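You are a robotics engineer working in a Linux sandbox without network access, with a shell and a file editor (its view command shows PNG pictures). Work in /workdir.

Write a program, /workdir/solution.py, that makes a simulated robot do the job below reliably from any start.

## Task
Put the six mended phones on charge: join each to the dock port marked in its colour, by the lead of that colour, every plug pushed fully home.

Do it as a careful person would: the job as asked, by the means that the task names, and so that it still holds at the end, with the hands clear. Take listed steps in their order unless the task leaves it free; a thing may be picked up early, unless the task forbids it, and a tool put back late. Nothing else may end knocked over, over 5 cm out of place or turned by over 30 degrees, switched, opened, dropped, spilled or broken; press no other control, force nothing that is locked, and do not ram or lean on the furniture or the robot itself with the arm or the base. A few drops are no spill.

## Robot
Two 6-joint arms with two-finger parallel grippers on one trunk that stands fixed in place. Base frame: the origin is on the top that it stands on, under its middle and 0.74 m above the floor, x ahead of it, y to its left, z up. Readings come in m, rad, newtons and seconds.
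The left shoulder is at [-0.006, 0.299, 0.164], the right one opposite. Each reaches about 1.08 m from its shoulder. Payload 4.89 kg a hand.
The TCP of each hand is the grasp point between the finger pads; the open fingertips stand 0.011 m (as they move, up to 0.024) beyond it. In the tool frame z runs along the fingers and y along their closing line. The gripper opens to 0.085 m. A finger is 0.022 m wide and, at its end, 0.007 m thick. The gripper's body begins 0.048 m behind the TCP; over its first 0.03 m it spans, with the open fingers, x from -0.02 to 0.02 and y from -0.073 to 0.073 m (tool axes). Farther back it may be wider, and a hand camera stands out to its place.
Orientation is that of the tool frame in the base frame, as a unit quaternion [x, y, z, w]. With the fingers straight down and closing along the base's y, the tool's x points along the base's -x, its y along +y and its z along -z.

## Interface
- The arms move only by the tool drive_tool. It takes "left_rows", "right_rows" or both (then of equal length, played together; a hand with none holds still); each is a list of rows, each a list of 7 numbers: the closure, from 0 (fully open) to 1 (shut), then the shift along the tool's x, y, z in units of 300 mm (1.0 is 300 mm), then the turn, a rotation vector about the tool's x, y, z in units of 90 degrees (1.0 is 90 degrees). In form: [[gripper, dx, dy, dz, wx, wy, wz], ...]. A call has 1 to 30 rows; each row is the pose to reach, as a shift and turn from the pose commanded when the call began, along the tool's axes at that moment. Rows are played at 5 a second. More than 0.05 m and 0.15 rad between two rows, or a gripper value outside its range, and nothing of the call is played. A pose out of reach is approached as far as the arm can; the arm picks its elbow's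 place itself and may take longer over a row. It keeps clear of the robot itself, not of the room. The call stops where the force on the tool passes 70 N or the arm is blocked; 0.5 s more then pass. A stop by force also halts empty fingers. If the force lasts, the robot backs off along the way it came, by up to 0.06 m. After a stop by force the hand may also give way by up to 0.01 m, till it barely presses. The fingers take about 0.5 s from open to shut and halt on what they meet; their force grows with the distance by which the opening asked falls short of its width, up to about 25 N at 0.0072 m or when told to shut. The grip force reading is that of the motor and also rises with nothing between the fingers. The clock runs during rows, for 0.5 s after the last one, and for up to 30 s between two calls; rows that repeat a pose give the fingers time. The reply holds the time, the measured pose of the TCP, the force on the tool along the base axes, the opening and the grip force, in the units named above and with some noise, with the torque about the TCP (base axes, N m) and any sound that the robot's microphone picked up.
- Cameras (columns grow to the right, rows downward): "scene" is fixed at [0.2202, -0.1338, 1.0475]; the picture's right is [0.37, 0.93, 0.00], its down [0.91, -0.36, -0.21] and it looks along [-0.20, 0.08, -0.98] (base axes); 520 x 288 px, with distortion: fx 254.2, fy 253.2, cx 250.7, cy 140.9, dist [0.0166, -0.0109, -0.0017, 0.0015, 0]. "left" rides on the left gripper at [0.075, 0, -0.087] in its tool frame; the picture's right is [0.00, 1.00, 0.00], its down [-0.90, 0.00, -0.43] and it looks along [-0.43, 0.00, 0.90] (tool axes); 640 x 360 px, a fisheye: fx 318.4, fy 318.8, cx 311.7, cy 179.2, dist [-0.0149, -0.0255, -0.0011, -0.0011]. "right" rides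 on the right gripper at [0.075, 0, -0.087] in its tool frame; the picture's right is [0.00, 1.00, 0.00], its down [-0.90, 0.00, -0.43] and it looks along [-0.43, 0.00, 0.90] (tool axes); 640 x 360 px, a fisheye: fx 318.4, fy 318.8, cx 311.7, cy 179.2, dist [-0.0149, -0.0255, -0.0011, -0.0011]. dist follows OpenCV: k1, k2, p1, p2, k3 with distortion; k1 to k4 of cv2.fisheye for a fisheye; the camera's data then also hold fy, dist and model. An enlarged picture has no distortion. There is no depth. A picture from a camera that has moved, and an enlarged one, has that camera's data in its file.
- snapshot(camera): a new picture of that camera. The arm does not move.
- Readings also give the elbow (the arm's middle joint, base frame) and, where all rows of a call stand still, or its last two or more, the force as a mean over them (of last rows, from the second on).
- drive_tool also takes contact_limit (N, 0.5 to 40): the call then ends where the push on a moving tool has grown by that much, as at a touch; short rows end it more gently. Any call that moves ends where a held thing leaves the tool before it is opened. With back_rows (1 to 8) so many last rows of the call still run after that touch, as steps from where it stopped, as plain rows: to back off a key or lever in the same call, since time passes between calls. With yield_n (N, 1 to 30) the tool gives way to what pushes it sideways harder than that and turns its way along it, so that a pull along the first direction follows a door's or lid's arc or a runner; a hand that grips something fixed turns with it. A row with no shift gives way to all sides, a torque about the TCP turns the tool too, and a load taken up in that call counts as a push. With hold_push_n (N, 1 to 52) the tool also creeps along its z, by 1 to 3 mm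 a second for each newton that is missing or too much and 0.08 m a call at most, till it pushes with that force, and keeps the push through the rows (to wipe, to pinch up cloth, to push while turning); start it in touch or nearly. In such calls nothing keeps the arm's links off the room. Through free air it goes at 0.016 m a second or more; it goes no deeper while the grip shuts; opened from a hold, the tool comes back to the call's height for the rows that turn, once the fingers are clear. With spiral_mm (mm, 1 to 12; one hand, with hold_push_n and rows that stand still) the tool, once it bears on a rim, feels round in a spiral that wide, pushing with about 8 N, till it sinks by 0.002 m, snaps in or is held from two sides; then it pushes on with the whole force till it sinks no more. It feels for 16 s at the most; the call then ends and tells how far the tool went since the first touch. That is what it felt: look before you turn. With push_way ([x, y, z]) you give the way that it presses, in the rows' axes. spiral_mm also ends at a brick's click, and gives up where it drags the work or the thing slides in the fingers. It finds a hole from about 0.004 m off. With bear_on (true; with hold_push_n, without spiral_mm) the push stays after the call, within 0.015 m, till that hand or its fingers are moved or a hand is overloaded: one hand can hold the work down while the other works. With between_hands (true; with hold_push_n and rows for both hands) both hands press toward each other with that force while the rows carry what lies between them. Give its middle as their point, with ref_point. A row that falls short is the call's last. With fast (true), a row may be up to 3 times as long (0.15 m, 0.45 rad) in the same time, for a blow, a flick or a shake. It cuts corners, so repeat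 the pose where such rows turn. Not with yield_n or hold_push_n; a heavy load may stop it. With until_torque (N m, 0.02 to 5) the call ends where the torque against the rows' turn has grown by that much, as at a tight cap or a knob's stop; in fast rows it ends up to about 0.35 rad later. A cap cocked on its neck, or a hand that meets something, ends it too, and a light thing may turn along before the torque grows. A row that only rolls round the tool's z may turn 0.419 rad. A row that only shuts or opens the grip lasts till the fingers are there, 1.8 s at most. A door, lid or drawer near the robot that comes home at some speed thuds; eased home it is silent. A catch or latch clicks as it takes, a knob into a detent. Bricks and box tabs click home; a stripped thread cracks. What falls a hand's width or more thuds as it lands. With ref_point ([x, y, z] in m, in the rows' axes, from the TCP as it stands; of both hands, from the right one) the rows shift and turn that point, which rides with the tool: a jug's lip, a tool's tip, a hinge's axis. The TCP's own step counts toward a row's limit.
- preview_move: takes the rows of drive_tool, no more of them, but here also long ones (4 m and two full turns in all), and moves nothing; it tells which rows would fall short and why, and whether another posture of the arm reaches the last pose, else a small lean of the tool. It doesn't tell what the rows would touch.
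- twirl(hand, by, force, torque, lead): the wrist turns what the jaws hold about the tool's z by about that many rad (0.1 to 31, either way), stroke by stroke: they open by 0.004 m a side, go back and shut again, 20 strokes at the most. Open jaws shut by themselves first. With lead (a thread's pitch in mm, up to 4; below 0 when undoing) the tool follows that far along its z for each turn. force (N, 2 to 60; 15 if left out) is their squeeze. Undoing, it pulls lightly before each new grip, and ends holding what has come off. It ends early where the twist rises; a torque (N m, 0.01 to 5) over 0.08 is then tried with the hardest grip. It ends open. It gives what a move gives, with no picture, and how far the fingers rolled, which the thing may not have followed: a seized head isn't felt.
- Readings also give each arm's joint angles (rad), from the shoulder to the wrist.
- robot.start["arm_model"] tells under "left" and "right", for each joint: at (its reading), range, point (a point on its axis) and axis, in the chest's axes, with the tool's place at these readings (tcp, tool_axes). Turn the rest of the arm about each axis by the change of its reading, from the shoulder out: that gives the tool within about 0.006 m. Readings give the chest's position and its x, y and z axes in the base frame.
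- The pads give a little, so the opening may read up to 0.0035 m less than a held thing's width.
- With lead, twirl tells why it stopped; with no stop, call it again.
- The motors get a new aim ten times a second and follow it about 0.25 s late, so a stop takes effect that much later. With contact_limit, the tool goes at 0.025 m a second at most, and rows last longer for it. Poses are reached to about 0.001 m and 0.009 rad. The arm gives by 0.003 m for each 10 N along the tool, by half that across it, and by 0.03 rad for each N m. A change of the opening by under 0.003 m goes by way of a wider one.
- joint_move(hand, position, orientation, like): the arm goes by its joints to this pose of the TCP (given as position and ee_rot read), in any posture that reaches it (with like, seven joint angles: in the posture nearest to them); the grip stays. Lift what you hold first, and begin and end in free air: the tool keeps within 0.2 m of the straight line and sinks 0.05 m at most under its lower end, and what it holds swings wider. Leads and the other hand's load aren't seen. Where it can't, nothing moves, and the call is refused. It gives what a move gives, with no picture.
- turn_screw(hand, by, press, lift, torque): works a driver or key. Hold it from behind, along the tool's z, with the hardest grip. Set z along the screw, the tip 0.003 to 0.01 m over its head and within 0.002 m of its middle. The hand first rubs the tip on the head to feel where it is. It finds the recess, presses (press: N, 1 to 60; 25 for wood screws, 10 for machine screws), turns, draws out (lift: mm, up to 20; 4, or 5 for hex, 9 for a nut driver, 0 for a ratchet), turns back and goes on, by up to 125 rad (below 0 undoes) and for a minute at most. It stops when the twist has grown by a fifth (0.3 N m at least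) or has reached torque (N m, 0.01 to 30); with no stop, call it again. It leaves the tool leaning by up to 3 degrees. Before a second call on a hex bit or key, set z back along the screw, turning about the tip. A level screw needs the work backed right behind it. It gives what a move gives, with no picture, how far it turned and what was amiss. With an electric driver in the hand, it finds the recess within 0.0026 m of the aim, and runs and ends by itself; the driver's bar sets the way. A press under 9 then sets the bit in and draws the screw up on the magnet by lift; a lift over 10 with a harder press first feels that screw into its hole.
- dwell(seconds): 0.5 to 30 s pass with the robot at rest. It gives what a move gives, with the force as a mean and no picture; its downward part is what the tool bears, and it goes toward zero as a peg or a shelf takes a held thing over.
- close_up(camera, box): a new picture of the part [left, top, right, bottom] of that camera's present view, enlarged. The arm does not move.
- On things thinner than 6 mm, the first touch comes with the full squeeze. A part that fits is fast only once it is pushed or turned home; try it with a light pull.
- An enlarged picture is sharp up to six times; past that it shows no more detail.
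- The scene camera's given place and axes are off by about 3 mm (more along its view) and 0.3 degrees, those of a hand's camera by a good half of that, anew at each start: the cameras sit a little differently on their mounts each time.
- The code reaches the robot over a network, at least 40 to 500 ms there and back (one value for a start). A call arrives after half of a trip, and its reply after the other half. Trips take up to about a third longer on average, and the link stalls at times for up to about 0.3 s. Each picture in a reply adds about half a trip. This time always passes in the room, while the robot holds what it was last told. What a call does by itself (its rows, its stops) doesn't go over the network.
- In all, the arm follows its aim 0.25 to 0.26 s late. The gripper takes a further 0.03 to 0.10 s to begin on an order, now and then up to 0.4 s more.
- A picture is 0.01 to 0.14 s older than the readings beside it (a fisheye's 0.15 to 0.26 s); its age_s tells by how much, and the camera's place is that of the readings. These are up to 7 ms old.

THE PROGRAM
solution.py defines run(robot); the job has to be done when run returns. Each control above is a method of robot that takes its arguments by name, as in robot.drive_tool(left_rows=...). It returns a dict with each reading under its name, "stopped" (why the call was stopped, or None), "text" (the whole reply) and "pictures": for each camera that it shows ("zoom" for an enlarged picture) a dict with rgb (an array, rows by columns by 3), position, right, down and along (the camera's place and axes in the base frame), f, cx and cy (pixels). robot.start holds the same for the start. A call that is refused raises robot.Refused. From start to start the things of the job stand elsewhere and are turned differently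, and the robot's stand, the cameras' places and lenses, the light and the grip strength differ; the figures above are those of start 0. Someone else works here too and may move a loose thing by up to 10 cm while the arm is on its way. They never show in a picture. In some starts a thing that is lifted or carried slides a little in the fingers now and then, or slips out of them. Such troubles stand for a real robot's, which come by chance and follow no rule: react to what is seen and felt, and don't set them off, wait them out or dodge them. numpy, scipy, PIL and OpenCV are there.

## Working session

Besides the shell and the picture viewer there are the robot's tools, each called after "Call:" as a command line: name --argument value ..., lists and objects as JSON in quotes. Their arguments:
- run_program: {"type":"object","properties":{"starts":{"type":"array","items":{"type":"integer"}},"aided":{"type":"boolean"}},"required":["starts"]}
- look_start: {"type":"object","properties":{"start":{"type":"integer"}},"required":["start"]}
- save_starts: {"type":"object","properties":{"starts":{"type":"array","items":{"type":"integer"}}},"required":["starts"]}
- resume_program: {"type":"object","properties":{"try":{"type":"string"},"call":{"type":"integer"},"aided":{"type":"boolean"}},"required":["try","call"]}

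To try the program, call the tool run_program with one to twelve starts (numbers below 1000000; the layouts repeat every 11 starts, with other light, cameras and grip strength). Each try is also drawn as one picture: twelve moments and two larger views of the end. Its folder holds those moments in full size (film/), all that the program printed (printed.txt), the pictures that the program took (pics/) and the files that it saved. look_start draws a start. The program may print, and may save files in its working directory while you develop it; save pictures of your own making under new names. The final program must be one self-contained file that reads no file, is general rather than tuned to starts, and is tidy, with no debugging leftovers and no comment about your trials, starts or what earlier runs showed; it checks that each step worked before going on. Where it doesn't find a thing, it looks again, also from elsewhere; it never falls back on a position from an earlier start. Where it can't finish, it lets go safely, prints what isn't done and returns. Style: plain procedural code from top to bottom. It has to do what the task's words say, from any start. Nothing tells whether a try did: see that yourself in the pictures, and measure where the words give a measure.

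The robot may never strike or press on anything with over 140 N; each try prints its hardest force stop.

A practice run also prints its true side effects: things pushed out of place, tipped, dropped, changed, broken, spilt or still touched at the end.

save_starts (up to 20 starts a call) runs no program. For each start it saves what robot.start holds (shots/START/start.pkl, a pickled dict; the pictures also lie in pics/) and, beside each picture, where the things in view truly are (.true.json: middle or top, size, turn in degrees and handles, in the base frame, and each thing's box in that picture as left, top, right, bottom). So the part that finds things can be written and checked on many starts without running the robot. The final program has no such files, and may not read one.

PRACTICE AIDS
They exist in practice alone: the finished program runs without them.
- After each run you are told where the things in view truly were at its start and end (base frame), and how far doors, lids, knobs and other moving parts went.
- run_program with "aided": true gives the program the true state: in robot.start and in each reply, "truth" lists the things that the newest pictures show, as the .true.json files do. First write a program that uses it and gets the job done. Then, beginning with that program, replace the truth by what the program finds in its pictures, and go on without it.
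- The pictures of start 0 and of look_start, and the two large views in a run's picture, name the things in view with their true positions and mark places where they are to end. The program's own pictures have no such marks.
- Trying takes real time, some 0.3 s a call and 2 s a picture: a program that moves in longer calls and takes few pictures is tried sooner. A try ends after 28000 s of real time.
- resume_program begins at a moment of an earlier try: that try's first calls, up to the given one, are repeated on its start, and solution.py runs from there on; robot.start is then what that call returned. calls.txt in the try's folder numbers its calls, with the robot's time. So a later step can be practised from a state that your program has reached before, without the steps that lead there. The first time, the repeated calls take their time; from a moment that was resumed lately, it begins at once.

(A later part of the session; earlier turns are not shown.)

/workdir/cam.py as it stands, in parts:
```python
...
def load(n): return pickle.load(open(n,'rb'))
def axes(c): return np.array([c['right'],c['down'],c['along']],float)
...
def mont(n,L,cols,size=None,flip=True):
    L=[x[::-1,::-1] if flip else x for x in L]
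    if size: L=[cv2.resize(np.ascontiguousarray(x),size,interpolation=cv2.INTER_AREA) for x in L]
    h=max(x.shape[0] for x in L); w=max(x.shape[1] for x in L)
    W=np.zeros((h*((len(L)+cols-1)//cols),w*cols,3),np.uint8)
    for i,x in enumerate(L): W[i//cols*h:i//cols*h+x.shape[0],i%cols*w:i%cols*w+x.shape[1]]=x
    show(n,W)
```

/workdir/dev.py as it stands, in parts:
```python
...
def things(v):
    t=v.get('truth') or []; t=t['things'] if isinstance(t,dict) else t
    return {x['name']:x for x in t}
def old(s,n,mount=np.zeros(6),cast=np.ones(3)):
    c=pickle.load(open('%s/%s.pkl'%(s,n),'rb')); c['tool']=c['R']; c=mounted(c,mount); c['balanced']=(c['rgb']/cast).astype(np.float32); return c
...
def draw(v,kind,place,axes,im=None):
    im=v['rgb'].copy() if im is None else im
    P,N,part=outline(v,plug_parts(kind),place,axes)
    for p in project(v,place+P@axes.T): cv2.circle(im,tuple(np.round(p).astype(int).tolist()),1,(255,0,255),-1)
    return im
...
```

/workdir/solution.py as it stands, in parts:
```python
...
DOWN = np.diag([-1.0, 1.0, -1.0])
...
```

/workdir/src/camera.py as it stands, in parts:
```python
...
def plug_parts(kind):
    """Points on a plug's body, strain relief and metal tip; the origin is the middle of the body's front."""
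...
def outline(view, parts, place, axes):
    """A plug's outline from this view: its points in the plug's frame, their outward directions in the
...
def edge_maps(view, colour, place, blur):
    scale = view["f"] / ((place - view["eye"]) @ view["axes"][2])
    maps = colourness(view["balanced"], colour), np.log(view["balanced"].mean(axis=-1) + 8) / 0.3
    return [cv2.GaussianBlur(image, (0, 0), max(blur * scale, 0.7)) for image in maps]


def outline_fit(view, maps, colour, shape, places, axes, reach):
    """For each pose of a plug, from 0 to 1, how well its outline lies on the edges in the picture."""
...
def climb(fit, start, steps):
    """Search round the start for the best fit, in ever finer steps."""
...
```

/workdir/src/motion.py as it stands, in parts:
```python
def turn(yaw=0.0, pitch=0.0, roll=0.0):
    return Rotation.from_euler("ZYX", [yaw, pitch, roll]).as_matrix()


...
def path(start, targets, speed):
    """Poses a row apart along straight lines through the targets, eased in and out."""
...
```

```bash
cd /workdir; ls shots | tr '\n' ' '; python - <<'E'
import json,glob
for s in range(11):
    T={}
    for f in glob.glob('/workdir/shots/%d/pics/*.true.json'%s):
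        t=json.load(open(f)); t=t['things'] if isinstance(t,dict) else t
        T.update({x['name']:x for x in t})
    print(s,' '.join('%s(%d,%d,%d)'%(c[0],*[1000*v for v in T[c+' large plug']['centre'][:2]],(T[c+' large plug']['yaw']+90+90)%180-90) if c+' large plug' in T else c[0]+'?' for c in ('yellow','blue','red','purple','green','white')))
E
grep -n "^def " lib2.py; cat kin.py | head -30; cat runs/012_start0/solution.py | tail -60
```

```text
0 1 10 2 3 4 5 6 7 8 9 0 y(134,231,-19) b(146,135,-9) r(162,10,-11) p? g(189,-161,29) w(115,-253,25)
1 y(107,237,17) b(196,214,35) r(81,12,-28) p? g(193,-168,-2) w(92,-241,-2)
2 y(77,222,37) b(171,41,-25) r(99,42,-1) p? g(177,-177,24) w(90,-267,18)
3 y(167,257,25) b(161,147,21) r(144,14,-21) p? g(124,-182,-4) w(196,-267,16)
4 y(193,269,24) b(146,163,25) r(183,21,-20) p? g(126,-177,-28) w(200,-303,4)
5 y(59,221,-25) b(60,101,-18) r(191,18,25) p? g(67,-146,2) w(113,-243,31)
6 y(115,202,-5) b(194,182,7) r(121,21,-19) p? g(134,-166,-32) w(148,-274,14)
7 y(148,241,-13) b(148,123,-23) r(192,7,8) p? g(64,-100,6) w(112,-314,-33)
8 y(100,251,5) b(108,134,-5) r(148,15,-13) p? g(70,-100,-2) w(171,-313,-40)
9 y(98,211,-2) b(177,157,-19) r(103,28,-11) p? g(166,-191,-6) w(86,-276,-28)
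10 y(49,152,-6) b(184,201,37) r(185,38,2) p? g(113,-187,2) w(184,-287,9)
6:def Rz(a): return Rot.from_rotvec([0,0,a]).as_matrix()
7:def Ry(a): return Rot.from_rotvec([0,a,0]).as_matrix()
8:def Rx(a): return Rot.from_rotvec([a,0,0]).as_matrix()
9:def meas(h):
11:def init(robot):
16:def clo(w): return float(np.clip(1-w/0.085,0,1))
17:def rows_for(h,poses,g):
20:def play(h,poses,g=None,quiet=False,**kw):
38:def line(a,b,step=0.03,rstep=0.13,smooth=True):
45:def go(h,p,R=None,g=None,step=0.04,hold=0,smooth=True,**kw):
48:def via(h,pts,R=None,step=0.025,**kw):
53:def swing(h,ang,rad,z,yaw):
62:def park(h):
66:def save(name,pic,h=None):
71:def project(c,P):
77:def snap(h,name):
79:def zoombox(h,box,name):
81:def zoom(h,c,P,half,name):
84:def truth(col,show=True):
91:def prev(h,poses,tag=''):
import numpy as np
from scipy.spatial.transform import Rotation as Rot
def fk(model,q,chest=np.array([0,0,0.164])):
    R=np.eye(3); t=np.zeros(3); pts=[]
    for i in range(7):
        p=np.array(model['point'][i]); a=np.array(model['axis'][i])
        pts.append(R@p+t+chest)
        if np.any(a):
            Ri=Rot.from_rotvec(a/np.linalg.norm(a)*(q[i]-model['at'][i])).as_matrix()
            t=R@(p-Ri@p)+t; R=R@Ri
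    return R@np.array(model['tcp'])+t+chest, R@np.array(model['tool_axes']).T, pts
        a=a0+(ang-a0)*k; r=r0+(rad-r0)*k
        P.append((b+[r*np.cos(a),r*np.sin(a),d[2]+(z-d[2])*k],Rz(y0+(yaw-y0)*k)@DOWN))
    return play(h,P)
def park(h):
    sg=1 if h=='left' else -1
    go(h,[0.3,sg*0.2,0.3],DOWN)
    return swing(h,sg*1.9,0.32,0.3,sg*1.9)
def save(name,pic,h=None):
    d=dict(pic)
    if h in('left','right'): d['tcp'],d['R']=meas(h); d['width']=S['last'][h+'_width']
    d['truth']=S.get('truth')
    pickle.dump(d,open(name+'.pkl','wb'))
def project(c,P):
    Q=(np.asarray(P,float)-c['position'])@np.array([c['right'],c['down'],c['along']]).T
    x,y,z=Q
    r=np.hypot(x,y)+1e-12; t=np.arctan2(r,z); k=c['dist']; t2=t*t
    d=t*(1+t2*(k[0]+t2*(k[1]+t2*(k[2]+t2*k[3]))))
    return np.array([c['cx']+c['f']*d*x/r,c['cy']+c['fy']*d*y/r])
def snap(h,name):
    r=S['r'].snapshot(camera=h); c=r['pictures'][h]; S['truth']=r.get('truth'); save(name,c,h); return c
def zoombox(h,box,name):
    r=S['r'].close_up(camera=h,box=box); S['truth']=r.get('truth'); save(name,r['pictures']['zoom'],h)
def zoom(h,c,P,half,name):
    u,v=project(c,P)
    zoombox(h,[int(u-half),int(v-half),int(u+half),int(v+half)],name)
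def truth(col,show=True):
    t=S['truth'] or []; t=t['things'] if isinstance(t,dict) else t; o={}
    for x in t:
        if col in x['name'] and 'plug' in x['name']:
            o[x['name'].split()[1]]=x
            if show: print('   ',x['name'],x['centre'],x['yaw'],x.get('tilt'),x['foot_top_z'])
    return o
def prev(h,poses,tag=''):
    t=S['r'].preview_move(**{h+'_rows':rows_for(h,poses,0.7)})['text'].replace('\n',' | ')
    return t
def run(robot):
    init(robot)
    h='left'
    S[h]['R']=DOWN
    Y,Z=-0.1595+0.0025,0.0506+0.0025
    go(h,[0.192,Y,Z])
    r=go(h,[0.212,Y,Z],contact_limit=6); print(r['stopped'])
    t0=time.time()
    r=robot.drive_tool(left_rows=[[1,0,0,0,0,0,0]]*3,hold_push_n=18,spiral_mm=5,push_way=[-1,0,0]); print(r['text'],time.time()-t0); print({k:v for k,v in r.items() if k not in('text','pictures')})
    S['last']=r; S[h]['p'],_=meas(h)
    zoombox(h,[252,190,372,310],'z1'); truth('blue')
    go(h,S[h]['p'],hold=2)
    p=S[h]['p'].copy()
    for d in (0.002,0.004,0.006,0.008,0.010,0.012,0.014,0.02):
        go(h,p-[d,0,0],hold=2)
    zoombox(h,[252,190,372,310],'z2'); truth('blue')
    Y,Z=-0.1595,0.0506
    go(h,[0.192,Y,Z])
    r=go(h,[0.215,Y,Z],contact_limit=20); print(r['text'])
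    zoombox(h,[252,190,372,310],'z3'); truth('blue')
    go(h,S[h]['p'],hold=2)
    go(h,S[h]['p'],g=clo(0.028),hold=3)
    go(h,S[h]['p']+[0,0,0.03])
    go(h,[0.17,-0.06,0.1],DOWN)
    snap(h,'a1'); truth('blue')
```

```bash
cd /workdir; cat >> src/camera.py <<'E'


def fit_placed(view, colour, kind, place, axes, spread):
    """Refine a plug's pose: its shift along its axes and its pitch, each expected within the spread given."""
    parts = plug_parts(kind)
    pivot = np.array([PLUGS[kind]["body"][0] / 2, 0, 0])

    def poses(trials):
        pitched = Rotation.from_euler("Y", trials[:, 3:]).as_matrix()
        return place + (trials[:, :3] - pivot + pitched @ pivot) @ axes.T, axes @ pitched

    def fit(trials):
        return outline_fit(view, maps, colour, shape, *poses(trials), reach) - 0.01 * ((trials / spread) ** 2).sum(axis=1)

    found = np.zeros(4)
    for blur, reach, share in ((0.0008, 0.0016, 1), (0.0005, 0.001, 0.5), (0.0002, 0.0005, 0.2)):
        maps = edge_maps(view, colour, place, blur)
        shape = outline(view, parts, *(column[0] for column in poses(found[None])))
        found, score = climb(fit, found, np.array(spread) * share)
    return poses(found[None])[0][0], float(found[3]), score
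E
cat > t8.py <<'E'
from dev import *
mount=np.array([0.9,1.3,-5.1,3.5,-2.6,1.7])/1000
L=[]
for f in sorted(glob.glob('runs/01[123]_start0/z*.pkl')):
    s,n=os.path.split(f); v=old(s,n[:-4],mount); H=v['tool']@DOWN
    kind='large' if v['width']>0.014 else 'small'
    T=things(v).get('blue %s plug'%kind)
    t0=time.time()
    p,pitch,sc=fit_placed(v,'blue',kind,v['tcp']+H@[PLUGS[kind]['ahead'],0,-0.0202],H,(0.002,0.0007,0.0015,0.1))
    A=H@turn(0,pitch); b,tp=PLUGS[kind]['body'][0],PLUGS[kind]['tip'][0]
    print(f,kind,round(v['width'],4),H.T@(p-v['tcp'])*1000,round(np.degrees(pitch),1),round(sc,2),T and ((p+A[:,0]*(tp-b-0.008)/2-T['centre'])*1000,T.get('tilt')),round(time.time()-t0,2))
    L.append(draw(v,kind,p,A))
mont('a',L,4,(400,400),False)
E
python t8.py
```

```text
runs/011_start0/z1.pkl large 0.0162 [ 14.7388   0.7525 -21.4223] -0.8 0.75 (array([ 0.2384,  1.1594, -1.1805]), 89) 0.17
runs/011_start0/z2.pkl large 0.0162 [ 14.4963   0.595  -21.77  ] 1.4 0.65 (array([ 0.187 ,  1.0966, -0.7206]), 89) 0.17
runs/011_start0/z3.pkl large 0.0279 [ 14.4801   0.5845 -21.6812] 2.3 0.68 (array([ 0.1219,  1.0872, -0.445 ]), 89) 0.2
runs/011_start0/z4.pkl large 0.0279 [ 16.5406  -0.3325 -20.3281] -2.3 0.06 (array([-4.2101, -1.612 , 50.1299]), 89) 0.2
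runs/012_start0/z1.pkl large 0.0162 [ 14.6449   0.49   -22.0855] 1.7 0.68 (array([ 0.4203,  0.6905, -0.4685]), 85) 0.17
runs/012_start0/z2.pkl large 0.0162 [ 14.785    0.6685 -22.4081] 2.9 0.75 (array([-0.0328,  0.2619, -1.4621]), 85) 0.16
runs/012_start0/z3.pkl large 0.0162 [ 14.1997   0.8015 -21.349 ] -0.4 0.68 (array([ 0.0252,  0.5487, -0.9323]), 88) 0.18
runs/013_start0/z0.pkl small 0.0117 [ 14.1106   0.5565 -25.2669] 17.3 0.68 (array([-1.3673,  1.2062,  0.3789]), 74) 0.2
runs/013_start0/z1.pkl small 0.0117 [ 15.6133   0.8365 -22.5906] 6.8 0.65 (array([-0.0421,  0.6545,  0.7801]), 74) 0.16
```

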